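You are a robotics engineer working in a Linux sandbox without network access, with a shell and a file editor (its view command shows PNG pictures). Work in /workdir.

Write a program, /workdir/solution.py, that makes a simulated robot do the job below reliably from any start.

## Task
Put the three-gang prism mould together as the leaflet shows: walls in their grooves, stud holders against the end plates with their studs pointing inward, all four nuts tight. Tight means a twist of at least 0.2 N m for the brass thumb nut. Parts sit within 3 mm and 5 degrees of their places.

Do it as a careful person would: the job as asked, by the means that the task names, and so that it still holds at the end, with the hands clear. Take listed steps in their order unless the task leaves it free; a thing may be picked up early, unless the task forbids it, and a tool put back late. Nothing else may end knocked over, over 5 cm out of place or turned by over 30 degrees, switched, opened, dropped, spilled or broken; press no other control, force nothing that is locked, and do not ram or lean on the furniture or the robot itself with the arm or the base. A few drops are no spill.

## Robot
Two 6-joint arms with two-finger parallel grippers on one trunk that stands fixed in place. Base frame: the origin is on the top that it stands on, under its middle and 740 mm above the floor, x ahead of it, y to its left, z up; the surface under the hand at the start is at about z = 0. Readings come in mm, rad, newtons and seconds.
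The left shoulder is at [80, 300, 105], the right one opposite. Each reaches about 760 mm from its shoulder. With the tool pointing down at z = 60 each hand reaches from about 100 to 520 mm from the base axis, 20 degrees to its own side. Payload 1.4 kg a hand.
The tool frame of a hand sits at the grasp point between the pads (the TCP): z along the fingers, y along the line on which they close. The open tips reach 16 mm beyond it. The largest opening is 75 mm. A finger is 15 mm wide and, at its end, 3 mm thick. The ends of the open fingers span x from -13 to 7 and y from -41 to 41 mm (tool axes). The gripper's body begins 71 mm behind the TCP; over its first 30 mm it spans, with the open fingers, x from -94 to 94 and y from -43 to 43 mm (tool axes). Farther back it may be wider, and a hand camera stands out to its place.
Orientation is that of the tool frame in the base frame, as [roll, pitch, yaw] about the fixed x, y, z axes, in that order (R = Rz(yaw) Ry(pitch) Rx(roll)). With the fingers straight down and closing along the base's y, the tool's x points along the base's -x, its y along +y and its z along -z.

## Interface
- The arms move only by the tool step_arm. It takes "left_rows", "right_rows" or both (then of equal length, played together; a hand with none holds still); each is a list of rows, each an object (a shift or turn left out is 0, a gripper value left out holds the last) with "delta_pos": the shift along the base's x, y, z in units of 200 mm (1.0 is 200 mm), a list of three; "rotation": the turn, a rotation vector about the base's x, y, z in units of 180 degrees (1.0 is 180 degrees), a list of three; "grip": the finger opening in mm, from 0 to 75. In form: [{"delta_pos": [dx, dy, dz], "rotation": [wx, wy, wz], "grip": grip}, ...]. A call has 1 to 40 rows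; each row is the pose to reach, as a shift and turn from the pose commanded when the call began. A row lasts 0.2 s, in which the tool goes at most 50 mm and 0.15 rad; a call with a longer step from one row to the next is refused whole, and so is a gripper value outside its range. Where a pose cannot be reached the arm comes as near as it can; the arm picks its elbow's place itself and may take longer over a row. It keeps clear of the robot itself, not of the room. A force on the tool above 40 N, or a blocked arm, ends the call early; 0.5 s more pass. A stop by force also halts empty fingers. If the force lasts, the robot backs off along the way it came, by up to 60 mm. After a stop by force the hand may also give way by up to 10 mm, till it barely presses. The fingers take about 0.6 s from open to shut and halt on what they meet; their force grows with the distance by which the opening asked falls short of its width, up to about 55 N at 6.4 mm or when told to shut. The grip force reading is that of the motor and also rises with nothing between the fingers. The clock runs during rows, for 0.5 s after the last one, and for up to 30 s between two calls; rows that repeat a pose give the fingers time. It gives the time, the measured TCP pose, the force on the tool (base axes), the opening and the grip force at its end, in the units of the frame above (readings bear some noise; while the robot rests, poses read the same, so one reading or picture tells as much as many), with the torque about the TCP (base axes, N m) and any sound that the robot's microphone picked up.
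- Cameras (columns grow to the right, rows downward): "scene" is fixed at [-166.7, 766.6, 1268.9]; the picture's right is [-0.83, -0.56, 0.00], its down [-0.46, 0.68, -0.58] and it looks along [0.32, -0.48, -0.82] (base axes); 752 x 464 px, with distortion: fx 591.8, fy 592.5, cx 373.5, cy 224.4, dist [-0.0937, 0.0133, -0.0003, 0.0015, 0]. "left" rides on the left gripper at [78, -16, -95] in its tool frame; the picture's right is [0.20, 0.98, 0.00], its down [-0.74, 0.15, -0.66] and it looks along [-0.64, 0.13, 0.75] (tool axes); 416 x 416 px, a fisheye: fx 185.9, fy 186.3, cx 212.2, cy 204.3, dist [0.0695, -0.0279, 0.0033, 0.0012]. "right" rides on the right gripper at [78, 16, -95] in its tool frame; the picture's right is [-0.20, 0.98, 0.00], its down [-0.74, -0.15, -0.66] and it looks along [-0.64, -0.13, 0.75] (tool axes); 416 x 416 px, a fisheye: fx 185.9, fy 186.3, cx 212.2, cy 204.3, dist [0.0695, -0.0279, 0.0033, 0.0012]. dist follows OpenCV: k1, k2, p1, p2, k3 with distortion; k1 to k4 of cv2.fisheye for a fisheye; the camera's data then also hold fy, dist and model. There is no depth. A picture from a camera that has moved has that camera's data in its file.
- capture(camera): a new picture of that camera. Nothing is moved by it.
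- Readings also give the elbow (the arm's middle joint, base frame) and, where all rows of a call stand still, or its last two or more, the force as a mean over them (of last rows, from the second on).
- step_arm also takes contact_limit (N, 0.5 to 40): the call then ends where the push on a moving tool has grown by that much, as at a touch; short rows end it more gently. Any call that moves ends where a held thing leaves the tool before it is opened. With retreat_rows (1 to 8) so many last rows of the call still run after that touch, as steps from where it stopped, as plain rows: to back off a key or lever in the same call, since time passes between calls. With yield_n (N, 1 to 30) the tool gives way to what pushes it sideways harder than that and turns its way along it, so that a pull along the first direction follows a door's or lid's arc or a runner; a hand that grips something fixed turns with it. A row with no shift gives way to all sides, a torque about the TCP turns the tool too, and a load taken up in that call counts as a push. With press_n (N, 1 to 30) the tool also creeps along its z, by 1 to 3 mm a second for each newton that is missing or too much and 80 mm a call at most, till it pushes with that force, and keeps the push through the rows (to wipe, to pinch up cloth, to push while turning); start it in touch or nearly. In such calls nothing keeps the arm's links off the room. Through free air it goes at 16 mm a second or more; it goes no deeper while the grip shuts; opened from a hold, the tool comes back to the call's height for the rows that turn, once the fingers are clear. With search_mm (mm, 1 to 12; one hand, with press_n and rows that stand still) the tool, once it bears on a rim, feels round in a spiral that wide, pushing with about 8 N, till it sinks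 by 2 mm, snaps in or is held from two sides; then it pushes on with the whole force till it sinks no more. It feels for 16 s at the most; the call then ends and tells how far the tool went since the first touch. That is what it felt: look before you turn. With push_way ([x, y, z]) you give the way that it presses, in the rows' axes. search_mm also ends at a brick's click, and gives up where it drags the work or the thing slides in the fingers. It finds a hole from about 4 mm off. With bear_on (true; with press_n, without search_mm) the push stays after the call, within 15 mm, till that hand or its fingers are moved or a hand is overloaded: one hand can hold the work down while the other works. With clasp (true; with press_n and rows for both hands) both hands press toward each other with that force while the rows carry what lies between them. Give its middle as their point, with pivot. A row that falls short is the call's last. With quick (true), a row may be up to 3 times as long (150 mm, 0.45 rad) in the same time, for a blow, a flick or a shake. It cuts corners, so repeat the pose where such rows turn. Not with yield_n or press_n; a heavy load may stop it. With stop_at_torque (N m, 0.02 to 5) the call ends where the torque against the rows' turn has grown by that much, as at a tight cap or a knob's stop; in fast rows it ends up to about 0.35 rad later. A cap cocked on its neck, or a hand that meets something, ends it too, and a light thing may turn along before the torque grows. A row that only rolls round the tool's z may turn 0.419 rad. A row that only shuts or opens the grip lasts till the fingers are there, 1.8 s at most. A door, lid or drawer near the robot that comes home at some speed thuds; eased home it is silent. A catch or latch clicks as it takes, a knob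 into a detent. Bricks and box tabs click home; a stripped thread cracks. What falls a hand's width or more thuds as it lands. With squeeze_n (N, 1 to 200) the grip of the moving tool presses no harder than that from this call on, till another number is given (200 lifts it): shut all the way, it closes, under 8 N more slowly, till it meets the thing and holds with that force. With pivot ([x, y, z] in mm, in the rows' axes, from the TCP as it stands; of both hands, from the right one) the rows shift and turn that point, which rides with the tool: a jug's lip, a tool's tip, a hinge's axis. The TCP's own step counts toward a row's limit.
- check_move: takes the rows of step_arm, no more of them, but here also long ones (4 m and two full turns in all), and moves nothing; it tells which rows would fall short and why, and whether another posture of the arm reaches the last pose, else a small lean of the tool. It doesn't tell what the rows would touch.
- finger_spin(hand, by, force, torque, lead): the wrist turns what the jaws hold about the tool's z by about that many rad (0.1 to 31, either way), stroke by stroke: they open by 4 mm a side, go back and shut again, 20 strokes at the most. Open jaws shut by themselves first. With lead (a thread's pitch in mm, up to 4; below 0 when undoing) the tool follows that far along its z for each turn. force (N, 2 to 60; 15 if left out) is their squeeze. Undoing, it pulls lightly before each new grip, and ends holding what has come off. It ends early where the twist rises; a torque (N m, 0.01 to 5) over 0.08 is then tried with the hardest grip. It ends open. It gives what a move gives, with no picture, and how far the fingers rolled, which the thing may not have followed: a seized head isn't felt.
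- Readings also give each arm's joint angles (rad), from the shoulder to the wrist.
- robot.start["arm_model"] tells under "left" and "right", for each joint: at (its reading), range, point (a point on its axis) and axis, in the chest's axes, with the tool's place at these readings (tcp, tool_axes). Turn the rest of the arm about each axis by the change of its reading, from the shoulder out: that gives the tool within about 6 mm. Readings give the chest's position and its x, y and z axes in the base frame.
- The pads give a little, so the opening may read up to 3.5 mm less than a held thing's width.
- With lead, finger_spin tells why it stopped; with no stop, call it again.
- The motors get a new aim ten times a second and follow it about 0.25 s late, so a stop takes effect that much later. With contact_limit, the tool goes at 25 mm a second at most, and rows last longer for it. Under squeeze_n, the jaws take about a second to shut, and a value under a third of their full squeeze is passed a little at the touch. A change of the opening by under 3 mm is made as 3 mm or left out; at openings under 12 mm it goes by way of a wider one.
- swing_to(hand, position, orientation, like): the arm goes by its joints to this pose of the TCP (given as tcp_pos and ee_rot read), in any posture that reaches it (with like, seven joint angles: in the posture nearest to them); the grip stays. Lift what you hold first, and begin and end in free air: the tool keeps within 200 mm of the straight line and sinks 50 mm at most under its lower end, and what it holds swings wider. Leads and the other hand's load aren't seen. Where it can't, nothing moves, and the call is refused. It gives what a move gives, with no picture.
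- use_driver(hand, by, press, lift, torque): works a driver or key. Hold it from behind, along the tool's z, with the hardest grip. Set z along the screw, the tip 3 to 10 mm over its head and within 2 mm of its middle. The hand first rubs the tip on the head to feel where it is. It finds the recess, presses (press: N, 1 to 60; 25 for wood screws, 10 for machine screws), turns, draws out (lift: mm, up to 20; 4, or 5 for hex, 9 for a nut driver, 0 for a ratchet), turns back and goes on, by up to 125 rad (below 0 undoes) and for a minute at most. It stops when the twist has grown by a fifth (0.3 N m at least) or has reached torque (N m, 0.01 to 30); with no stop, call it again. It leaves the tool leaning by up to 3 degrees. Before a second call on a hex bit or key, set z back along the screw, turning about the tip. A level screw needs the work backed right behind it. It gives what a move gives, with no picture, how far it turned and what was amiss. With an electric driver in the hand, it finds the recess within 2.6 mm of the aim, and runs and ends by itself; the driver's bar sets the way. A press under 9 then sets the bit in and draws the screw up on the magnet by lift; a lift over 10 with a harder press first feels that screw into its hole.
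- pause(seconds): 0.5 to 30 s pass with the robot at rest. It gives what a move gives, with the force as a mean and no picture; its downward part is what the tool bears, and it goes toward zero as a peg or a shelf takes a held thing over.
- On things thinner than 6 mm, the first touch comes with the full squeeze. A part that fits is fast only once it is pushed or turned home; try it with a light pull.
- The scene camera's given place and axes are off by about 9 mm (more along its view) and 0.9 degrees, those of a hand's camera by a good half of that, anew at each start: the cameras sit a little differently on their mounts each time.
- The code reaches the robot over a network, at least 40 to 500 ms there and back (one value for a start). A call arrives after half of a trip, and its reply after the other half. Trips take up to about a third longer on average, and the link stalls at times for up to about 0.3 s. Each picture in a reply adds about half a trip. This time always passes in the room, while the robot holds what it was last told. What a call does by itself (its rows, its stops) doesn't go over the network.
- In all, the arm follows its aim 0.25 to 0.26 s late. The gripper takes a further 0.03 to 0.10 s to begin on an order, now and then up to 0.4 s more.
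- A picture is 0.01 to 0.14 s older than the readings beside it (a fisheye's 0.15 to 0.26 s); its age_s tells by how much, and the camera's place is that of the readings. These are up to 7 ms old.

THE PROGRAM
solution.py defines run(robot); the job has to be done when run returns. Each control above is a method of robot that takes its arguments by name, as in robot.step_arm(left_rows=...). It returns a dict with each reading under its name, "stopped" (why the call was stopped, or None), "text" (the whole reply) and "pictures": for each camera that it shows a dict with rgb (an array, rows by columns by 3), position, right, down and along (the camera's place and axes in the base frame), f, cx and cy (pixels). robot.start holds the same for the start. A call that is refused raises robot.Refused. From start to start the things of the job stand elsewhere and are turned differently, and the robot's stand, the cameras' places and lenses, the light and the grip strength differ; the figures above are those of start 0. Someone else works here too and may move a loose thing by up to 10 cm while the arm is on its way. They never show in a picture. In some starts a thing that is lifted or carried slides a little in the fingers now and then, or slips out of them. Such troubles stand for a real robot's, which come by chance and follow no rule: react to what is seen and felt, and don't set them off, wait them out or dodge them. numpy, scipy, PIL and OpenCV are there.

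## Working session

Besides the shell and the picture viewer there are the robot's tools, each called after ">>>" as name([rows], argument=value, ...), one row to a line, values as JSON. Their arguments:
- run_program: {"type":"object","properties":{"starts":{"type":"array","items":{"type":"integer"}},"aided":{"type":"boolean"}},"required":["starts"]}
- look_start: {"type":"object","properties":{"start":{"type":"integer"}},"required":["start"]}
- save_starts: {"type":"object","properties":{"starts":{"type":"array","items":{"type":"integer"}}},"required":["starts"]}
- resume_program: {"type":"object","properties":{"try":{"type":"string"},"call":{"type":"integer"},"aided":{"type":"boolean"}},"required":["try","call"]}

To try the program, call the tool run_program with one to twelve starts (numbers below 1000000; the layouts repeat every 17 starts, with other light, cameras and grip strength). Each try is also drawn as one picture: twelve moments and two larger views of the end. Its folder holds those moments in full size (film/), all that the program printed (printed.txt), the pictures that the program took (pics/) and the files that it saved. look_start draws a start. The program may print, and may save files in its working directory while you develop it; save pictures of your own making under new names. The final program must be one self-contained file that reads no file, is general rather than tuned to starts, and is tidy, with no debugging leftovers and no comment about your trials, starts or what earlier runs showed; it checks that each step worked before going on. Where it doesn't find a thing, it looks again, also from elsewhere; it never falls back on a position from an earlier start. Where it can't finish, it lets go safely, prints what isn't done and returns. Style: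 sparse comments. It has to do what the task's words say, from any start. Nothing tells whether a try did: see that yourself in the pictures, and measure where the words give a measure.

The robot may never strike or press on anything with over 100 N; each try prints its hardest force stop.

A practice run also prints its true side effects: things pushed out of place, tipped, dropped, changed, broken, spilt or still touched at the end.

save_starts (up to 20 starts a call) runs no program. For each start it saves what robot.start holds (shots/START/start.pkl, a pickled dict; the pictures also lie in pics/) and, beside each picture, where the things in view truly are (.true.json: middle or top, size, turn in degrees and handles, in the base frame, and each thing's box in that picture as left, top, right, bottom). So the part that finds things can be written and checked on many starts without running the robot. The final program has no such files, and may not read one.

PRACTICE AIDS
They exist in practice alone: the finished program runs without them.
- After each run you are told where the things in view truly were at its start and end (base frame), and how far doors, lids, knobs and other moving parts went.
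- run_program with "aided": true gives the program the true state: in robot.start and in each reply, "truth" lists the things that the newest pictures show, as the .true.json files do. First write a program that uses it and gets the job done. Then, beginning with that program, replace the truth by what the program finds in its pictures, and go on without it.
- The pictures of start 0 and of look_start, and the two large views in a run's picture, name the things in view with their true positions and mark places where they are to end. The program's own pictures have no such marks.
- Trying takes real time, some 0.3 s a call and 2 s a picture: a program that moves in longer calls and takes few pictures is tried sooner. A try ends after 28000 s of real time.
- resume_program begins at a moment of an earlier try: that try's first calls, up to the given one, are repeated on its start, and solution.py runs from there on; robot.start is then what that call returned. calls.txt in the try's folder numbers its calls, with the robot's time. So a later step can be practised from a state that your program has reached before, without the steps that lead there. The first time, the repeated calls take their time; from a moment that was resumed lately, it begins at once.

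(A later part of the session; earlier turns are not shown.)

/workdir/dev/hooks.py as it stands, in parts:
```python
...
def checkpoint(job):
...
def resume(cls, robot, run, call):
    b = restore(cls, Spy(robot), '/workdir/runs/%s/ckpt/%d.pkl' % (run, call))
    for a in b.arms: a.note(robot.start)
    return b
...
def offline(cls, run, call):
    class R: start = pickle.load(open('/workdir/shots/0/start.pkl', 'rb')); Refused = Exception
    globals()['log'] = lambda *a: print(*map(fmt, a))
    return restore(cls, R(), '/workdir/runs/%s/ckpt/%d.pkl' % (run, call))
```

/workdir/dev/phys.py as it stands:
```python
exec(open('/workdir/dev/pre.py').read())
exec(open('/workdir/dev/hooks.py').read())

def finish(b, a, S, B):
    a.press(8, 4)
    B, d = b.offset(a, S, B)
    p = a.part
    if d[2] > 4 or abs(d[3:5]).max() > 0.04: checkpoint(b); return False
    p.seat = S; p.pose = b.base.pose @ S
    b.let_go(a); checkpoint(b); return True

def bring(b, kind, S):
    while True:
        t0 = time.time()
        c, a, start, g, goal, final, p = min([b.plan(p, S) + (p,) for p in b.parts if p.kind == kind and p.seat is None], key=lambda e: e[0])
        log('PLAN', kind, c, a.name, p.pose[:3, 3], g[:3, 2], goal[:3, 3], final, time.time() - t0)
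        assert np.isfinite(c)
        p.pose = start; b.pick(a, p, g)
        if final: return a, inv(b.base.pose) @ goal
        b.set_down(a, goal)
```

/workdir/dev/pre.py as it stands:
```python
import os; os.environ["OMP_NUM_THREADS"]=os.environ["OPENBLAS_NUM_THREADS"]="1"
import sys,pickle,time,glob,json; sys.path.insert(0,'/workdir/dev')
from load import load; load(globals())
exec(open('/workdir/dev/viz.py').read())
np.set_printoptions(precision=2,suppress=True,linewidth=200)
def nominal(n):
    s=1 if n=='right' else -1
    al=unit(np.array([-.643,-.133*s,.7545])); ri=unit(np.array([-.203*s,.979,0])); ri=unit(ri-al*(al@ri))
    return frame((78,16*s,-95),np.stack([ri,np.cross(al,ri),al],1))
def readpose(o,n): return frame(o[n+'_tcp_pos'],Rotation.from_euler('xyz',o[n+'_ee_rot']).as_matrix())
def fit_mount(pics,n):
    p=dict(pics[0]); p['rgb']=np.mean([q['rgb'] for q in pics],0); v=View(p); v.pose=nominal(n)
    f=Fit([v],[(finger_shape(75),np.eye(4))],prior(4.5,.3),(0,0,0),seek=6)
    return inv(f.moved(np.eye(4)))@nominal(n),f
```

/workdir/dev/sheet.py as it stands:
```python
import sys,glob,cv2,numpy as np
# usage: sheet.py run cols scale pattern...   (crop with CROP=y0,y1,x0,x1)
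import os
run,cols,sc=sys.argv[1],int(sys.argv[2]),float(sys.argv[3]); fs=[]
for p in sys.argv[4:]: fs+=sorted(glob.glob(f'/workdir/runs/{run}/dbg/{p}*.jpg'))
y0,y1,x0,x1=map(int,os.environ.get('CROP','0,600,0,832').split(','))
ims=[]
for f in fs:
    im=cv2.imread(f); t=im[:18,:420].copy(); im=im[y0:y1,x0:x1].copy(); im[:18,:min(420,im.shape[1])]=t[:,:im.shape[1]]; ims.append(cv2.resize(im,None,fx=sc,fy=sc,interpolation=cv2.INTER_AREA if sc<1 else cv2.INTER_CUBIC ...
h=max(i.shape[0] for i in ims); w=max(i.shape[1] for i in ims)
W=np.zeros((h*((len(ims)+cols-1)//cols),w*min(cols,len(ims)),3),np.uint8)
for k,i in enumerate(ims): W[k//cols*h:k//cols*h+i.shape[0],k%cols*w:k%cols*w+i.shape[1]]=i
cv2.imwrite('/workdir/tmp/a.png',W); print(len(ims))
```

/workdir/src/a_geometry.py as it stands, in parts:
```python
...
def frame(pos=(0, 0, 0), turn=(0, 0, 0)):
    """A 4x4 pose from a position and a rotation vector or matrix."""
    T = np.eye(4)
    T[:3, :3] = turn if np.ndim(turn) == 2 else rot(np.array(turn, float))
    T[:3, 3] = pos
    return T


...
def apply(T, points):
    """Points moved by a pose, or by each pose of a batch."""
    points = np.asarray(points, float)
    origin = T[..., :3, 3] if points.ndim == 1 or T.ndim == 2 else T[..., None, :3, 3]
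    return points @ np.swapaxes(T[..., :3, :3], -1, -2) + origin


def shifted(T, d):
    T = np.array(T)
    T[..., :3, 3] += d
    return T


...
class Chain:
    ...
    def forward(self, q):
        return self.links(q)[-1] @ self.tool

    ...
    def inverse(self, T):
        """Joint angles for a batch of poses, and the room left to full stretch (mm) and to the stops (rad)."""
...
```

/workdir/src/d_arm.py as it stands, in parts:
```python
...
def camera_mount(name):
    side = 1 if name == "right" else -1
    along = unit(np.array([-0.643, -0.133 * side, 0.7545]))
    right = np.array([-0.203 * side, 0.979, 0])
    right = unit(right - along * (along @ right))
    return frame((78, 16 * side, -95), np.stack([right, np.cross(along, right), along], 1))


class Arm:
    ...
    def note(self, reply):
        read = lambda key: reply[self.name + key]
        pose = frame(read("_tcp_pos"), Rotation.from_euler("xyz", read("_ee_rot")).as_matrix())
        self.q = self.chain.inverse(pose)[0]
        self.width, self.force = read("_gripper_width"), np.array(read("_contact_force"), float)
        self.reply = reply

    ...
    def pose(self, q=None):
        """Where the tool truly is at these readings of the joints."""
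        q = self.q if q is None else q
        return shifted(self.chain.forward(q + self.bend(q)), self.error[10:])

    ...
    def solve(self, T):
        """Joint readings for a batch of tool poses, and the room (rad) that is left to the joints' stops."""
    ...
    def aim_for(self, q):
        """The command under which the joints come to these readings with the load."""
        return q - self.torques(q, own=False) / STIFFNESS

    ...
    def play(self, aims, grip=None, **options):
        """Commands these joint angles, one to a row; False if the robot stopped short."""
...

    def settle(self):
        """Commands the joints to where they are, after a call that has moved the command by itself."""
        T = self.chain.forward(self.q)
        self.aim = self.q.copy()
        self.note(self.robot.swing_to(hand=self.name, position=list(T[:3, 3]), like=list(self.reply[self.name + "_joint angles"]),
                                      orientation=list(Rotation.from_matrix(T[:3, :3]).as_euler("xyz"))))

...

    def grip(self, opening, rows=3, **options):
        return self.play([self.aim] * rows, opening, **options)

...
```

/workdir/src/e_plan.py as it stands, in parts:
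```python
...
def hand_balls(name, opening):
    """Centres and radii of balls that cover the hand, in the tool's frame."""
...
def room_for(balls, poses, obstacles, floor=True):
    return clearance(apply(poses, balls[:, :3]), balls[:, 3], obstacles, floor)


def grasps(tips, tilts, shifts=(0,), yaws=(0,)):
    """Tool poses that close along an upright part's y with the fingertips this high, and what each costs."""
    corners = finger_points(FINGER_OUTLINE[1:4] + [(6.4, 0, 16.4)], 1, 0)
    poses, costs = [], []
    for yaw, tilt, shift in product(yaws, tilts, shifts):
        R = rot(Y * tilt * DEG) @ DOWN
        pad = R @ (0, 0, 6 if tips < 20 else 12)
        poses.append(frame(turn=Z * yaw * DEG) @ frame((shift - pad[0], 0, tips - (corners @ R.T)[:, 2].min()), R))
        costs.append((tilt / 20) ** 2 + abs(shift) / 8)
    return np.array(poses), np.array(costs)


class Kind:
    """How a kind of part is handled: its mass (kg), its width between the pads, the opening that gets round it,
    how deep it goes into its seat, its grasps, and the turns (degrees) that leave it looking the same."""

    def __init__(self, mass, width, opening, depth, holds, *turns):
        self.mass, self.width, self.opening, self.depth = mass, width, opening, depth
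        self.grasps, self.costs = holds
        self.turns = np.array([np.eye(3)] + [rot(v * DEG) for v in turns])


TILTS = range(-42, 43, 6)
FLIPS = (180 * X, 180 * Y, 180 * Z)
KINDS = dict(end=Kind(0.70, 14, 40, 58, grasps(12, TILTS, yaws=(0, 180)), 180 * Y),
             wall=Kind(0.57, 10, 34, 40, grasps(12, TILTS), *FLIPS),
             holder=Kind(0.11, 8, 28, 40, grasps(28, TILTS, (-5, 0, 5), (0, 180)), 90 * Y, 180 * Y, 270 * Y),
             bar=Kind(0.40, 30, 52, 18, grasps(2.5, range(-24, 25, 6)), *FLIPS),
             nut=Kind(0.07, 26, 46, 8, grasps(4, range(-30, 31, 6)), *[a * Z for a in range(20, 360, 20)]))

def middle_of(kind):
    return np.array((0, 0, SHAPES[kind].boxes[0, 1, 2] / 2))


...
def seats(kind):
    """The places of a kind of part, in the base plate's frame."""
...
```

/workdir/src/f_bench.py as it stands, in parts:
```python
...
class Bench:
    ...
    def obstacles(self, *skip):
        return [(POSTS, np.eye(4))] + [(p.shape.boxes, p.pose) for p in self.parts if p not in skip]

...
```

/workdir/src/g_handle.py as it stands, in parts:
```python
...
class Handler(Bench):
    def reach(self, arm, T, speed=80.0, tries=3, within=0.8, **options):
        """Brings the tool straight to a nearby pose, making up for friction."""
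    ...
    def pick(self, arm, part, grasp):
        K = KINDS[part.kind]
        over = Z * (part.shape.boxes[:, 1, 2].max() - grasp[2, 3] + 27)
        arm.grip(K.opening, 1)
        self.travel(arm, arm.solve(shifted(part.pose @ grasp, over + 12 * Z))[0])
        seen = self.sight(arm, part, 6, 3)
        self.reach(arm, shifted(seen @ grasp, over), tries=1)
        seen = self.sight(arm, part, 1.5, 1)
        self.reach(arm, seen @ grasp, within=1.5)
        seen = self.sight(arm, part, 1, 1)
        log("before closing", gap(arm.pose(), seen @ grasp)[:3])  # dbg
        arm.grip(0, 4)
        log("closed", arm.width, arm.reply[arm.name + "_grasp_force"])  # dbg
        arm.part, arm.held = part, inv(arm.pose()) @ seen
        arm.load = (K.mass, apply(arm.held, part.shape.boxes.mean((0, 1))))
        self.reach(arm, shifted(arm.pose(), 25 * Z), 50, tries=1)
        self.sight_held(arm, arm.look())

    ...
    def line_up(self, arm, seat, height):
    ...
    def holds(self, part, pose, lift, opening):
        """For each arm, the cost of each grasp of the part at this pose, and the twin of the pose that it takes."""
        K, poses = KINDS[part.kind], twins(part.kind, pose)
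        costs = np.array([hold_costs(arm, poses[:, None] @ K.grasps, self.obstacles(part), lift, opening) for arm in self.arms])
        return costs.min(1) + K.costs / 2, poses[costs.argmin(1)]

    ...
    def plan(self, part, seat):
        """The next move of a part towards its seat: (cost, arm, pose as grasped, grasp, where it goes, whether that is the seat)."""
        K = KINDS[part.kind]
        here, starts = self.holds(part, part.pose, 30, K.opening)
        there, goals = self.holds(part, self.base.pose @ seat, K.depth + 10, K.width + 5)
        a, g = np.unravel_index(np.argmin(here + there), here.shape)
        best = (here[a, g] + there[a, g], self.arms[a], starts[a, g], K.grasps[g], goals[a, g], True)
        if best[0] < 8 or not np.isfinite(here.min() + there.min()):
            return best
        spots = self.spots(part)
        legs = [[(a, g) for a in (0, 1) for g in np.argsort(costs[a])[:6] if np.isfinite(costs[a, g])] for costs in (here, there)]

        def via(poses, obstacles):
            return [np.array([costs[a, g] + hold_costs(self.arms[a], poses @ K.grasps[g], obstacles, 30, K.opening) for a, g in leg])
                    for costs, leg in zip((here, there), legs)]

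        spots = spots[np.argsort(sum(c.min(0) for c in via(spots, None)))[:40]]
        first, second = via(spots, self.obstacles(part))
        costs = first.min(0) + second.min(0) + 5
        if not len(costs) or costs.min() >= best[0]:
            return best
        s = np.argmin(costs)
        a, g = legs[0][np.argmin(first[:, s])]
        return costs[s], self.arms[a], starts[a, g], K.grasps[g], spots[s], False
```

```bash
cd /workdir; python3 - <<'E'
p='src/e_plan.py'; s=open(p).read()
s=s.replace('''    """Tool poses that close along an upright part's y with the fingertips this high, and what each costs."""''','''    """Tool poses that close along an upright part's y with the fingertips at these heights, and what each costs."""''')
s=s.replace('''    for yaw, tilt, shift in product(yaws, tilts, shifts):
        R = rot(Y * tilt * DEG) @ DOWN
        pad = R @ (0, 0, 6 if tips < 20 else 12)
        poses.append(frame(turn=Z * yaw * DEG) @ frame((shift - pad[0], 0, tips - (corners @ R.T)[:, 2].min()), R))
        costs.append((tilt / 20) ** 2 + abs(shift) / 8)''','''    for tip, yaw, tilt, shift in product(tips, yaws, tilts, shifts):
        R = rot(Y * tilt * DEG) @ DOWN
        pad = R @ (0, 0, 6 if tip < 15 else 11)
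        poses.append(frame(turn=Z * yaw * DEG) @ frame((shift - pad[0], 0, tip - (corners @ R.T)[:, 2].min()), R))
        costs.append((tilt / 20) ** 2 + abs(shift) / 8 + (tip - tips[0]) / 6)''')
s=s.replace(''', the opening that gets round it,
    how deep it goes into its seat, its grasps,''',''', how deep it goes into its seat,
    its grasps,''')
s=s.replace('''mass, width, opening, depth, holds''','''mass, width, depth, holds''').replace('''self.mass, self.width, self.opening, self.depth = mass, width, opening, depth''','''self.mass, self.width, self.depth = mass, width, depth''')
i=s.index('KINDS = '); j=s.index('def middle_of')
s=s[:i]+'''KINDS = dict(end=Kind(0.70, 14, 58, grasps((12, 21), TILTS, (0, -9, 9, -18, 18), (0, 180)), 180 * Y),
             wall=Kind(0.57, 10, 40, grasps((12, 21), TILTS, (0, -9, 9, -18, 18)), *FLIPS),
             holder=Kind(0.11, 8, 40, grasps((28,), TILTS, (-5, 0, 5), (0, 180)), 90 * Y, 180 * Y, 270 * Y),
             bar=Kind(0.40, 30, 18, grasps((2.5,), range(-24, 25, 6), (0, -8, 8)), *FLIPS),
             nut=Kind(0.07, 26, 8, grasps((4,), range(-30, 31, 6)), *[a * Z for a in range(20, 360, 20)]))


'''+s[j:]
open(p,'w').write(s)
p='src/g_handle.py'; s=open(p).read()
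s=s.replace("arm.grip(K.opening, 1)","""spare = room_for(hand_balls(arm.name, K.width + 8), (part.pose @ grasp)[None], self.obstacles(part), False)[0]
        arm.grip(K.width + 8 + 2 * np.clip(spare - 3, 0, 8), 1)""")
s=s.replace("K.opening","K.width + 8")
open(p,'w').write(s)
E
cat > tmp/v.py <<'E'
exec(open('/workdir/dev/phys.py').read())
b=offline(Handler,'012_start0',104); p=b.parts[2]; K=KINDS['end']
t=time.time(); r=b.plan(p,seats('end')[1]); print(time.time()-t,r[0],r[1].name,r[3],r[4],r[5])
E
python3 tmp/v.py
cat > solution.py <<'E'
exec(open('/workdir/dev/phys.py').read())
def run(robot):
    b = resume(Handler, robot, '012_start0', 104); a = b.arms[0]
    for kind, S in [('end', seats('end')[1])] + [('wall', s) for s in seats('wall')]:
        a, S = bring(b, kind, S); B = b.line_up(a, S, KINDS[kind].depth); checkpoint(b)
        if not finish(b, a, S, B): return
E
```

```text
0.15479612350463867 7.149973459074129 left [[-0.81  0.    0.59 14.47]
 [ 0.    1.    0.    0.  ]
 [-0.59  0.   -0.81 29.03]
 [ 0.    0.    0.    1.  ]] [[   1.      0.09    0.    369.15]
 [  -0.09    1.      0.   -127.83]
 [   0.      0.      1.     10.  ]
 [   0.      0.      0.      1.  ]] True
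```

>>> resume_program(try="012_start0", call=104)

```text
start 0: the program ran to its end; ended at 202 s after 32 calls; force stops 0; side effects: gang end is still touched; picture: runs/013_start0/film.png
truly, at the start (base frame, mm): studded base plate middle [385.0, -34.0, 34.0], turned -96.0 degrees; grooved end plate middle [460.0, 462.0, 20.0], turned 65.0 degrees; grooved end plate middle [245.0, 380.0, 20.0], turned -90.0 degrees; mould wall middle [199.0, 246.0, 20.0], turned -115.0 degrees; mould wall middle [278.0, 263.0, 20.0], turned -80.0 degrees; mould wall middle [338.0, 222.0, 20.0], turned -91.0 degrees; mould wall middle [442.0, 245.0, 20.0], turned 120.0 degrees; brass stud holder middle [244.0, -222.0, 28.0], turned -93.0 degrees; brass stud holder middle [241.0, -282.0, 28.0], turned -93.0 degrees; brass stud holder middle [238.0, -342.0, 28.0], turned -93.0 degrees; brass stud holder middle [316.0, -211.0, 28.0], turned 87.0 degrees; brass stud holder middle [313.0, -271.0, 28.0], turned 87.0 degrees; brass stud holder middle [310.0, -331.0, 28.0], turned 87.0 degrees; blue clamp bar middle [388.0, -407.0, 5.0], turned -91.0 degrees; blue clamp bar middle [295.0, -561.0, 5.0], turned 117.0 degrees; brass thumb nut middle [138.0, 49.0, 8.0], turned 83.0 degrees
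truly, at the end (base frame, mm): studded base plate middle [385.0, -34.0, 34.0], turned -96.0 degrees; grooved end plate middle [395.0, 60.0, 30.0], turned 84.0 degrees; grooved end plate middle [378.0, -130.0, 81.0], turned -94.0 degrees; mould wall middle [199.0, 246.0, 20.0], turned -115.0 degrees; mould wall middle [278.0, 263.0, 20.0], turned -80.0 degrees; mould wall middle [338.0, 222.0, 20.0], turned -91.0 degrees; mould wall middle [442.0, 245.0, 20.0], turned 120.0 degrees; brass stud holder middle [244.0, -222.0, 28.0], turned -93.0 degrees; brass stud holder middle [241.0, -282.0, 28.0], turned -93.0 degrees; brass stud holder middle [238.0, -342.0, 28.0], turned -93.0 degrees; brass stud holder middle [316.0, -211.0, 28.0], turned 87.0 degrees; brass stud holder middle [313.0, -271.0, 28.0], turned 87.0 degrees; brass stud holder middle [310.0, -331.0, 28.0], turned 87.0 degrees; blue clamp bar middle [388.0, -407.0, 5.0], turned -91.0 degrees; blue clamp bar middle [295.0, -561.0, 5.0], turned 117.0 degrees; brass thumb nut middle [138.0, 49.0, 8.0], turned 83.0 degrees
```

```bash
cd /workdir; cut -c1-170 runs/013_start0/log.txt
```

```text
[104 0s] PLAN end 7.15 left [245. 380.   0.] [ 0.59  0.   -0.81] [ 369.15 -127.83   10.  ] True 0.14
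[105 150s] route left 2 1.50
[107 153s] sight end [-11.77   0.79  -2.22] [0.07 0.19 0.24] 0.98 127.56
[108 155s]   reach [-0.52  0.93 -1.32] [-0.12  0.01 -0.05] [-9.2  3.4  3.5 -2.9 -6.7 -8.2] [-15.  -7.  12.  -9. -13. -14.]
[109 155s] sight end [ 0.1   0.21 -2.25] [0.02 0.17 0.03] 0.88 128.06
[110 158s]   reach [-0.54  1.08  0.74] [ 0.19 -0.72  0.02] [-12.3 -13.5   6.7  -2.9  -9.7  -8.6] [-18.  -4.  16.  -9. -16. -15.]
[111 159s]   reach [1.1  0.05 1.27] [ 0.23 -0.07 -0.35] [ 4.4  1.1 -4.9  1.5  1.4 -2.9] [-13.  -9.  11.  -8. -15. -18.]
[112 160s]   reach [-3.64  1.69 -1.85] [-0.19  0.5   0.85] [-15.5  -1.7   4.6   7.    1.2  -1.6] [-10. -12.  -4.  -2. -15. -17.]
[113 160s] sight end [ 0.42 -1.28 -1.36] [-0.03  0.54  0.19] 0.71 71.37
[113 160s] before closing [-3.03  0.48 -1.05]
[114 162s] closed 13.90 55.30
[115 164s]   reach [-2.09 -0.65 -1.89] [-0.26  0.46 -0.02] [-3.4  1.2  3.9  5.9 -1.6 -3.7] [ -3. -11.  -9.  22.  -2.  -3.]
[116 164s] held [0.22 0.27 0.11] [0.2  0.07 0.4 ] 0.66 68.37 at [32.36  0.05 13.73]
[116 164s] route left 2 1.50
[118 170s] held [-0.17 -0.33 -0.05] [ 0.22 -0.18  0.39] 0.67 70.12 at [32.15 -0.11 13.78]
[118 170s] mould [-0.68  3.26 -2.01] [ 0.53  0.69 -0.23] 0.92 166.71
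[118 170s] OFFSET [-5.79 -1.75 80.31] [-0.84  0.6  -0.04] [-1.1  4.1 -7.3]
[119 172s]   reach [-1.63  2.96  1.23] [ 0.29 -0.1  -0.03] [  1.  -18.7  29.1  -7.4   4.   -1.5] [ -4. -34.  42. -20.  -5.  -8.]
[120 174s]   reach [0.2  4.33 1.45] [0.21 0.08 0.2 ] [ -4.4 -17.   24.4  -3.7   0.3  -1.3] [  1. -33.  37. -16.  10.  -1.]
[121 175s]   reach [-1.36  0.71  1.7 ] [ 0.08  0.1  -0.19] [ 1.1 -5.3  2.1  4.5 -1.5 -2. ] [ -4. -38.  39. -12.   8.  -2.]
[122 175s] held [-0.29 -0.2  -0.26] [ 0.29 -0.21  0.19] 0.58 70.52 at [31.81 -0.28 13.63]
[122 175s] mould [1.45 1.89 0.12] [ 0.2  -0.13  0.03] 0.88 196.59
[122 175s] OFFSET [-2.97 -0.37 59.54] [-0.2   0.41 -0.17] [ 4.9 -7.3 -4.5]
[123 176s]   reach [ -1.59   1.36 -17.98] [ 1.43  0.73 -0.12] [  1.9   1.5  63.1 -36.9   2.2  -1.4] [ -2. -36.  50. -21.  11.  -4.]
[124 178s]   reach [-0.79  2.26  2.99] [ 0.03  0.15 -0.08] [ -1.8 -11.    7.3   4.5  -3.1  -2.5] [ 4.  5. 20. -8.  6. -3.]
[125 179s]   reach [ 0.26 -1.84  2.17] [-0.61 -0.54 -0.09] [  2.2 -10.6  14.3 -18.3   2.4  -0.3] [ -3. -27.  34.  -8.  -7.   0.]
[126 179s] held [-0.5  -0.23  0.43] [ 0.26 -0.06  0.14] 0.63 72.90 at [31.3  -0.49 14.09]
[126 179s] mould [ 0.7  -0.37  0.13] [-0.11  0.14  0.11] 0.89 220.04
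[126 179s] OFFSET [ 2.24  0.7  58.73] [ 0.41 -0.55 -0.29] [-0.8  2.  -9. ]
[127 180s]   reach [ -2.17   4.79 -13.23] [ 1.67  1.24 -0.26] [-2.7 -0.4 44.6 -9.9 -5.5 -6.1] [  3. -26.  33. -15.   4.  -1.]
[128 182s]   reach [-1.94  1.8  -1.6 ] [ 0.64  0.19 -0.21] [ 2.1 -3.9 11.5  2.8  2.3 -3. ] [ -3.  -4.  24.  -8.  -7. -10.]
[129 183s]   reach [ 3.02 -1.09  2.1 ] [-0.78 -0.36  0.1 ] [ -4.5  -4.8   3.4 -15.   -2.8  -2. ] [  1. -21.  27.  -7.   6.  -8.]
[130 183s] held [ 0.46 -0.08 -0.52] [-0.16 -0.04 -0.  ] 0.62 70.80 at [31.75 -0.53 13.59]
[130 183s] mould [-1.1  -1.06  0.39] [ 0.05  0.23 -0.08] 0.86 224.72
[130 183s] OFFSET [ 2.26  2.85 58.66] [ 0.16 -0.84  0.08] [ -2.9   7.  -10.3]
[131 184s]   reach [-5.12  5.32 -6.67] [ 1.38  0.93 -0.31] [  2.3 -18.6  53.9  -6.5  -2.   -2.7] [ -3.  -2.  42. -12. -10. -12.]
[132 186s]   reach [-0.56  3.47  2.61] [ 0.08  0.11 -0.09] [ -3.2 -19.6  24.9  -5.1  -2.8  -4.6] [  2. -35.  38. -17. -13.  -5.]
[133 187s]   reach [-2.16  1.29  2.57] [ 0.03 -0.12 -0.14] [  2.8 -16.6  20.7  -4.9   2.1  -0.6] [ -3. -32.  33. -18.  -7.  -7.]
[134 187s] held [-0.03  0.04  0.02] [-0.01  0.05 -0.04] 0.68 70.31 at [31.73 -0.5  13.59]
[134 187s] mould [ 1.3   0.77 -0.26] [-0.05 -0.09  0.05] 0.87 204.24
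[134 187s] OFFSET [-1.99 -1.   58.81] [0.27 0.03 0.12] [-1.6  0.  -8.4]
[134 187s] CHECKPOINT 134
[135 202s] STOPPED stopped in row 2 (left hand): it sank and bears again, or is held from two sides; the commanded pose is now the measured one
[135 202s] TEXT the left tool went since the first touch: [2.6, 1.4, -11.5] | stopped in row 2 (left hand): it sank and bears again, or is held from two sides; the comman
[136 202s] held [-1.77 -0.05  0.7 ] [-0.23  0.3  -0.34] 0.33 72.71 at [30.02 -0.68 14.13]
[136 202s] mould [-2.51 -0.44 -2.1 ] [ 0.05  0.66 -0.21] 0.55 179.89
[136 202s] OFFSET [-2.86 -5.82 47.49] [-2.63  2.63  2.27] [0.1 0.3 0. ]
[136 202s] CHECKPOINT 136
```

```bash
cd /workdir; CROP=0,600,60,760 python3 dev/sheet.py 013_start0 3 0.8 0113 0134 0136; cat > tmp/v.py <<'E'
exec(open('/workdir/dev/phys.py').read())
b=offline(Handler,'013_start0',134); a=b.arms[0]
print(a.q,a.aim,a.aim_for(a.q),a.chain.straight,a.chain.range,a.solve(a.pose())[1], a.chain.inverse(a.chain.forward(a.aim))[1])
E
python3 tmp/v.py
```

```text
5
[1.02 0.89 0.66 1.11 2.07 0.8 ] [1.02 0.82 0.66 1.05 2.08 0.8 ] [1.02 0.85 0.63 1.07 2.09 0.8 ] 0.2400615287532213 [[-2.58  3.02]
 [-1.54  2.06]
 [ 0.03  3.05]
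 [-1.54  1.54]
 [ 0.03  3.11]
 [-2.06  2.06]] 0.21838856530586376 11.604505111593312
```

View /workdir/tmp/a.png

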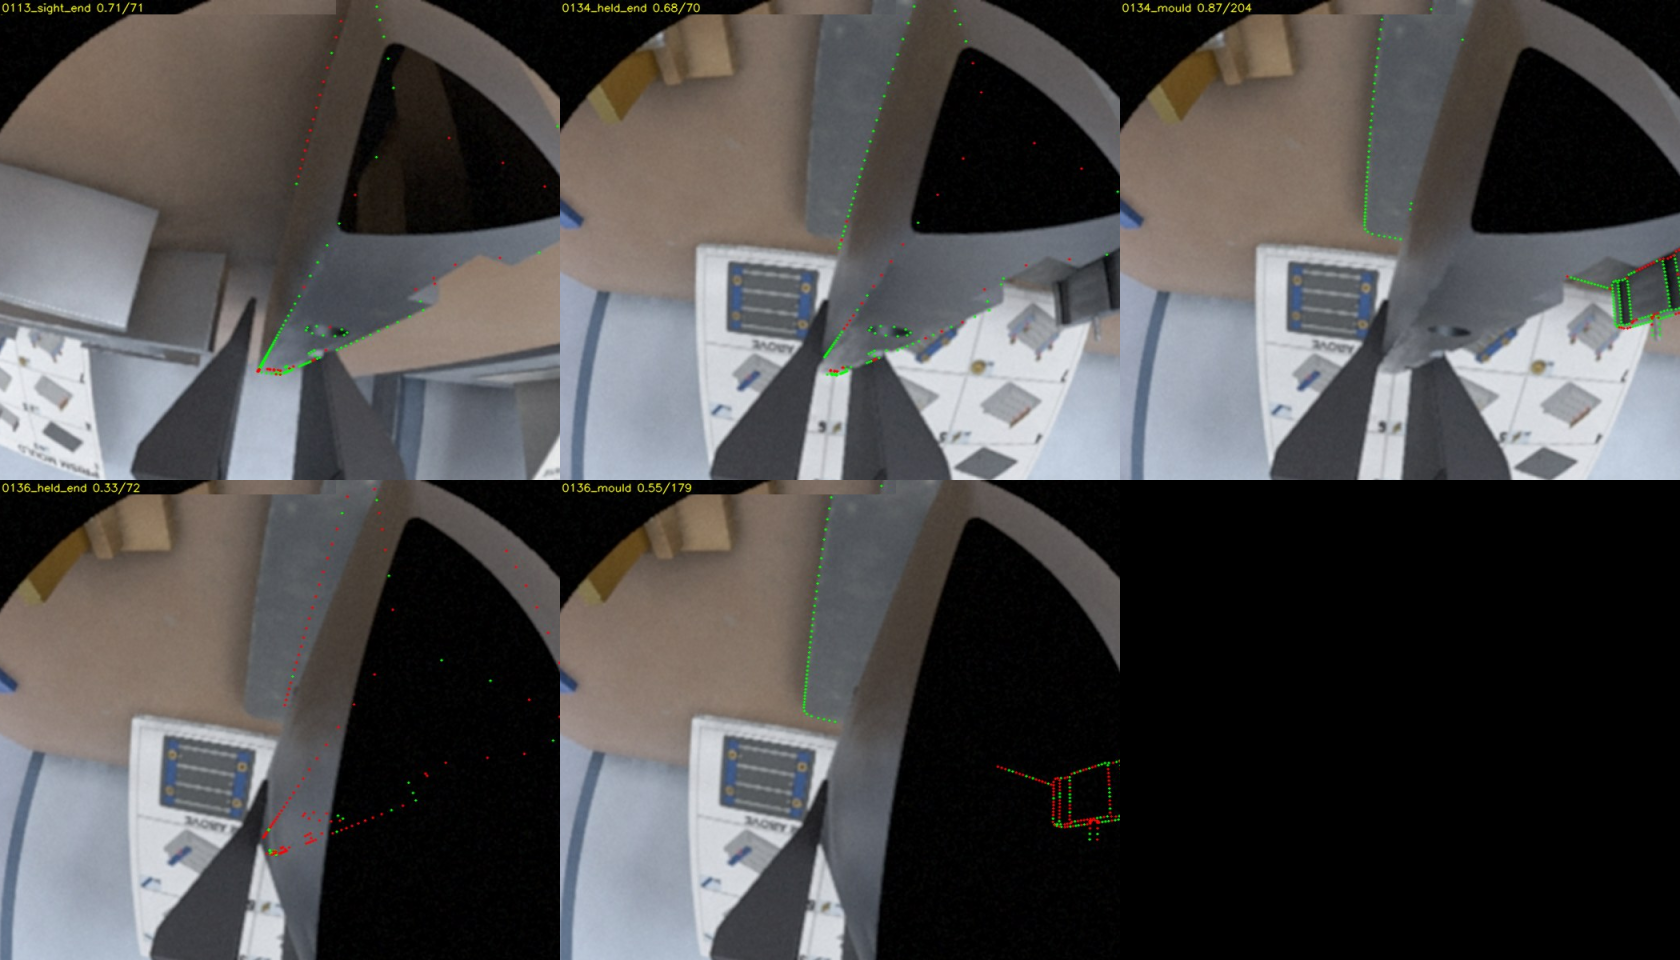

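```bash
cd /workdir; python3 - <<'E'
p='src/d_arm.py'; s=open(p).read()
i=s.index('    def settle'); j=s.index('    def grip')
s=s[:i]+'''    def anchor(self, aim):
        """Gives an absolute command, after a call that has moved the command by itself."""
        T = self.chain.forward(aim)
        self.aim = np.array(aim)
        self.note(self.robot.swing_to(hand=self.name, position=list(T[:3, 3]), like=list(self.reply[self.name + "_joint angles"]),
                                      orientation=list(Rotation.from_matrix(T[:3, :3]).as_euler("xyz"))))

    def press(self, force, search=0, rows=2):
        """Pushes down, feeling round for the way in if asked, and then rests on what it has met."""
        self.play([self.aim] * rows, press_n=force, push_way=[0, 0, -1], **(dict(search_mm=search) if search else {}))
        self.anchor(self.q)

'''+s[j:]
open(p,'w').write(s)
p='src/e_plan.py'; s=open(p).read()
s=s.replace('''def grasps(tips, tilts, shifts=(0,), yaws=(0,)):''','''def grasps(top, tips, tilts, shifts=(0,), yaws=(0,)):''')
s=s.replace('''    return np.array(poses), np.array(costs)
''','''    sighted = apply(np.array(poses), camera_mount("left")[:3, 3])[:, 2] > top + 36
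    return np.array(poses)[sighted], np.array(costs)[sighted]
''')
s=s.replace("grasps((12, 21)","grasps(40, (12, 21)").replace("grasps((28,)","grasps(39, (28,)").replace("grasps((2.5,)","grasps(10, (2.5,)").replace("grasps((4,)","grasps(16, (4,)")
open(p,'w').write(s)
p='src/g_handle.py'; s=open(p).read()
s=s.replace("if best[0] < 8 or","if best[0] < 5 or")
s=s.replace("""        here, starts = self.holds(part, part.pose, 30, K.width + 8)
        there, goals = self.holds(part, self.base.pose @ seat, K.depth + 10, K.width + 5)
""","""        here, starts = self.holds(part, part.pose, 30, K.width + 8)
        there, goals = self.holds(part, self.base.pose @ seat, K.depth + 10, K.width + 5)
        there += 2 * K.costs
""")
open(p,'w').write(s)
E
sed -i "s/a = b.arms\[0\]$/a = b.arms[0]; a.anchor(a.aim)/" solution.py; cat > dev/lg.sh <<'E'
#!/bin/bash
# newest run's log, filtered: lg.sh [egrep -v pattern]
d=$(ls -d /workdir/runs/* | tail -1); echo $d; grep -Ev "${1:-^$}" $d/log.txt | cut -c1-${W:-170}
E
chmod +x dev/lg.sh
```

```text
(no output)
```

>>> resume_program(try="012_start0", call=104)

```text
start 0: the program crashed; ended at 194 s after 27 calls; force stops 0; side effects: none; picture: runs/014_start0/film.png
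truly, at the start (base frame, mm): studded base plate middle [385.0, -34.0, 34.0], turned -96.0 degrees; grooved end plate middle [460.0, 462.0, 20.0], turned 65.0 degrees; grooved end plate middle [245.0, 380.0, 20.0], turned -90.0 degrees; mould wall middle [199.0, 246.0, 20.0], turned -115.0 degrees; mould wall middle [278.0, 263.0, 20.0], turned -80.0 degrees; mould wall middle [338.0, 222.0, 20.0], turned -91.0 degrees; mould wall middle [442.0, 245.0, 20.0], turned 120.0 degrees; brass stud holder middle [244.0, -222.0, 28.0], turned -93.0 degrees; brass stud holder middle [241.0, -282.0, 28.0], turned -93.0 degrees; brass stud holder middle [238.0, -342.0, 28.0], turned -93.0 degrees; brass stud holder middle [316.0, -211.0, 28.0], turned 87.0 degrees; brass stud holder middle [313.0, -271.0, 28.0], turned 87.0 degrees; brass stud holder middle [310.0, -331.0, 28.0], turned 87.0 degrees; blue clamp bar middle [388.0, -407.0, 5.0], turned -91.0 degrees; blue clamp bar middle [295.0, -561.0, 5.0], turned 117.0 degrees; brass thumb nut middle [138.0, 49.0, 8.0], turned 83.0 degrees
truly, at the end (base frame, mm): studded base plate middle [385.0, -34.0, 34.0], turned -96.0 degrees; grooved end plate middle [395.0, 60.0, 30.0], turned 84.0 degrees; grooved end plate middle [247.0, 381.0, 20.0], turned -90.0 degrees; mould wall middle [199.0, 246.0, 20.0], turned -115.0 degrees; mould wall middle [278.0, 263.0, 20.0], turned -80.0 degrees; mould wall middle [338.0, 222.0, 20.0], turned -91.0 degrees; mould wall middle [442.0, 245.0, 20.0], turned 120.0 degrees; brass stud holder middle [244.0, -222.0, 28.0], turned -93.0 degrees; brass stud holder middle [241.0, -282.0, 28.0], turned -93.0 degrees; brass stud holder middle [238.0, -342.0, 28.0], turned -93.0 degrees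; brass stud holder middle [316.0, -211.0, 28.0], turned 87.0 degrees; brass stud holder middle [313.0, -271.0, 28.0], turned 87.0 degrees; brass stud holder middle [310.0, -331.0, 28.0], turned 87.0 degrees; blue clamp bar middle [388.0, -407.0, 5.0], turned -91.0 degrees; blue clamp bar middle [295.0, -561.0, 5.0], turned 117.0 degrees; brass thumb nut middle [138.0, 49.0, 8.0], turned 83.0 degrees
Traceback (most recent call last):
  File "solution.py", line 5, in run
    a, S = bring(b, kind, S); B = b.line_up(a, S, KINDS[kind].depth); checkpoint(b)
           ~~~~~^^^^^^^^^^^^
  File "<string>", line 18, in bring
  File "/workdir/src/g_handle.py", line 47, in pick
    self.reach(arm, shifted(seen @ grasp, over), tries=1)
                            ~~~~~^~~~~~~
ValueError: matmul: Input operand 0 does not have enough dimensions (has 0, gufunc core with signature (n?,k),(k,m?)->(n?,m?) requires 1)
```

```bash
cd /workdir; dev/lg.sh
```

```text
/workdir/runs/014_start0
[105 150s] PLAN end 7.28 left [245. 380.   0.] [ 0.  0. -1.] [170. -60.   0.] False 1.14
[106 152s] route left 2 0.63
[108 155s] sight end [-11.99   1.31  -1.48] [0.02 0.06 0.26] 0.95 151.03
[109 157s]   reach [ 0.27  0.17 -0.01] [-0.03  0.15  0.16] [-0.5  3.9 -2.9  1.6  0.5  2.4] [-6. -6.  6. -5.  0. -4.]
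[110 157s] sight end [ 0.11  0.42 -1.37] [ 0.07  0.3  -0.02] 0.96 158.24
[111 159s]   reach [0.93 0.95 0.99] [ 0.1  -0.11  0.15] [-2.2  0.7 -5.4  2.1  0.9  0.4] [-2. 11.  4. -4.  1.  0.]
[112 160s]   reach [0.09 0.61 1.81] [ 0.15 -0.4   0.15] [-2.8 -9.2 -0.9  2.5  0.  -0.2] [ -3.   1. -10.  -4.   0.  -0.]
[113 162s]   reach [-0.25  0.06  0.2 ] [ 0.04 -0.12  0.03] [-0.8 -3.3  1.8 -0.7 -0.  -0.2] [ -6. -13.  -7.   6.  -0.  -0.]
[114 162s] sight end [ 0.19 -0.28 -0.64] [-0.05  0.15  0.04] 0.91 161.88
[114 162s] before closing [-0.13 -0.17  0.93]
[115 163s] closed 13.90 54.70
[116 165s] STOPPED stopped in row 7 (left hand): the held thing left the tool; the commanded pose is now the measured one
[116 165s] TEXT stopped in row 7 (left hand): the held thing left the tool; the commanded pose is now the measured one
[116 165s]   reach [-1.03 -0.62 -8.65] [-0.58  1.02 -0.02] [ -1.3  25.1  17.8 -21.5  -3.2  -1.6] [  0.  16.  19. -18. -14.   1.]
[117 165s] held [-3.28 -2.    2.13] [-0.1  -0.36  0.07] 0.53 78.30 at [-3.07 -2.45 29.95]
[117 165s] route left 4 1.47
[121 174s] held [-1.28  0.34 -1.13] [0.02 0.37 0.02] 0.09 76.09 at [-4.16 -2.12 28.83]
[122 176s]   reach [  1.01   8.64 -14.81] [ 3.1  -0.02  0.14] [-2.  29.  15.4  8.  21.6 -0.1] [ 3. 44. 29. 10. 34. -2.]
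[123 178s]   reach [ -0.22   6.92 -14.53] [ 2.75 -0.18 -0.32] [ 2.9 28.3 15.3  1.7 21.9 -3.1] [-2. 43. 28. 17. 35. -5.]
[125 181s] set down [-0.93 -7.05 -4.07 -0.04  0.01  0.01]
[127 184s]   reach [ 0.04 -0.77  2.34] [-0.54 -0.14  0.07] [ 0.1 -7.5  1.7 -4.  -1.4  1.4] [  0. -17.  -7.   2.  -1.   1.]
[127 184s] PLAN end 1.27 right [169.07 -67.05   0.  ] [ 0.1   0.   -0.99] [ 369.15 -127.83   10.  ] True 0.31
[128 186s] route left 2 1.50
[129 190s] route right 2 5.11
[131 194s] sight end [ 2.   12.6  -0.23] [0.05 0.01 2.88] 0.28 143.05
```

```bash
cd /workdir; python3 - <<'E'
p='dev/phys.py'; s=open(p).read()
s=s.replace("        if final:","""        if a.width < 3 or a.reply['stopped']:
            a.part, a.load = None, (0.0, np.zeros(3)); a.anchor(a.q); b.reach(a, shifted(a.pose(), 40 * Z), tries=1); continue
        if final:""")
open(p,'w').write(s)
E
cat > solution.py <<'E'
exec(open('/workdir/dev/phys.py').read())
def run(robot):
    b = resume(Handler, robot, '012_start0', 104); a = b.arms[0]; a.anchor(a.aim)
    for kind, S in [('end', seats('end')[1])] + [('wall', s) for s in seats('wall')]:
        a, S = bring(b, kind, S); B = b.line_up(a, S, KINDS[kind].depth); checkpoint(b)
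        if not finish(b, a, S, B): return
E
```

```text
(no output)
```

>>> resume_program(try="012_start0", call=104)

```text
start 0: the program ran to its end; ended at 508 s after 201 calls; force stops 0; side effects: gang wall is still touched; picture: runs/015_start0/film.png
truly, at the start (base frame, mm): studded base plate middle [385.0, -34.0, 34.0], turned -96.0 degrees; grooved end plate middle [460.0, 462.0, 20.0], turned 65.0 degrees; grooved end plate middle [245.0, 380.0, 20.0], turned -90.0 degrees; mould wall middle [199.0, 246.0, 20.0], turned -115.0 degrees; mould wall middle [278.0, 263.0, 20.0], turned -80.0 degrees; mould wall middle [338.0, 222.0, 20.0], turned -91.0 degrees; mould wall middle [442.0, 245.0, 20.0], turned 120.0 degrees; brass stud holder middle [244.0, -222.0, 28.0], turned -93.0 degrees; brass stud holder middle [241.0, -282.0, 28.0], turned -93.0 degrees; brass stud holder middle [238.0, -342.0, 28.0], turned -93.0 degrees; brass stud holder middle [316.0, -211.0, 28.0], turned 87.0 degrees; brass stud holder middle [313.0, -271.0, 28.0], turned 87.0 degrees; brass stud holder middle [310.0, -331.0, 28.0], turned 87.0 degrees; blue clamp bar middle [388.0, -407.0, 5.0], turned -91.0 degrees; blue clamp bar middle [295.0, -561.0, 5.0], turned 117.0 degrees; brass thumb nut middle [138.0, 49.0, 8.0], turned 83.0 degrees
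truly, at the end (base frame, mm): studded base plate middle [385.0, -34.0, 34.0], turned -96.0 degrees; grooved end plate middle [395.0, 60.0, 30.0], turned 84.0 degrees; grooved end plate middle [377.0, -128.0, 30.0], turned -96.0 degrees; mould wall middle [311.0, -21.0, 50.0], turned 84.0 degrees; mould wall middle [461.0, -41.0, 30.0], turned 84.0 degrees; mould wall middle [411.0, -37.0, 30.0], turned -96.0 degrees; mould wall middle [361.0, -31.0, 30.0], turned 84.0 degrees; brass stud holder middle [244.0, -222.0, 28.0], turned -93.0 degrees; brass stud holder middle [241.0, -282.0, 28.0], turned -93.0 degrees; brass stud holder middle [238.0, -342.0, 28.0], turned -93.0 degrees; brass stud holder middle [316.0, -211.0, 28.0], turned 87.0 degrees; brass stud holder middle [313.0, -271.0, 28.0], turned 87.0 degrees; brass stud holder middle [310.0, -331.0, 28.0], turned 87.0 degrees; blue clamp bar middle [388.0, -407.0, 5.0], turned -91.0 degrees; blue clamp bar middle [295.0, -561.0, 5.0], turned 117.0 degrees; brass thumb nut middle [138.0, 49.0, 8.0], turned 83.0 degrees
```

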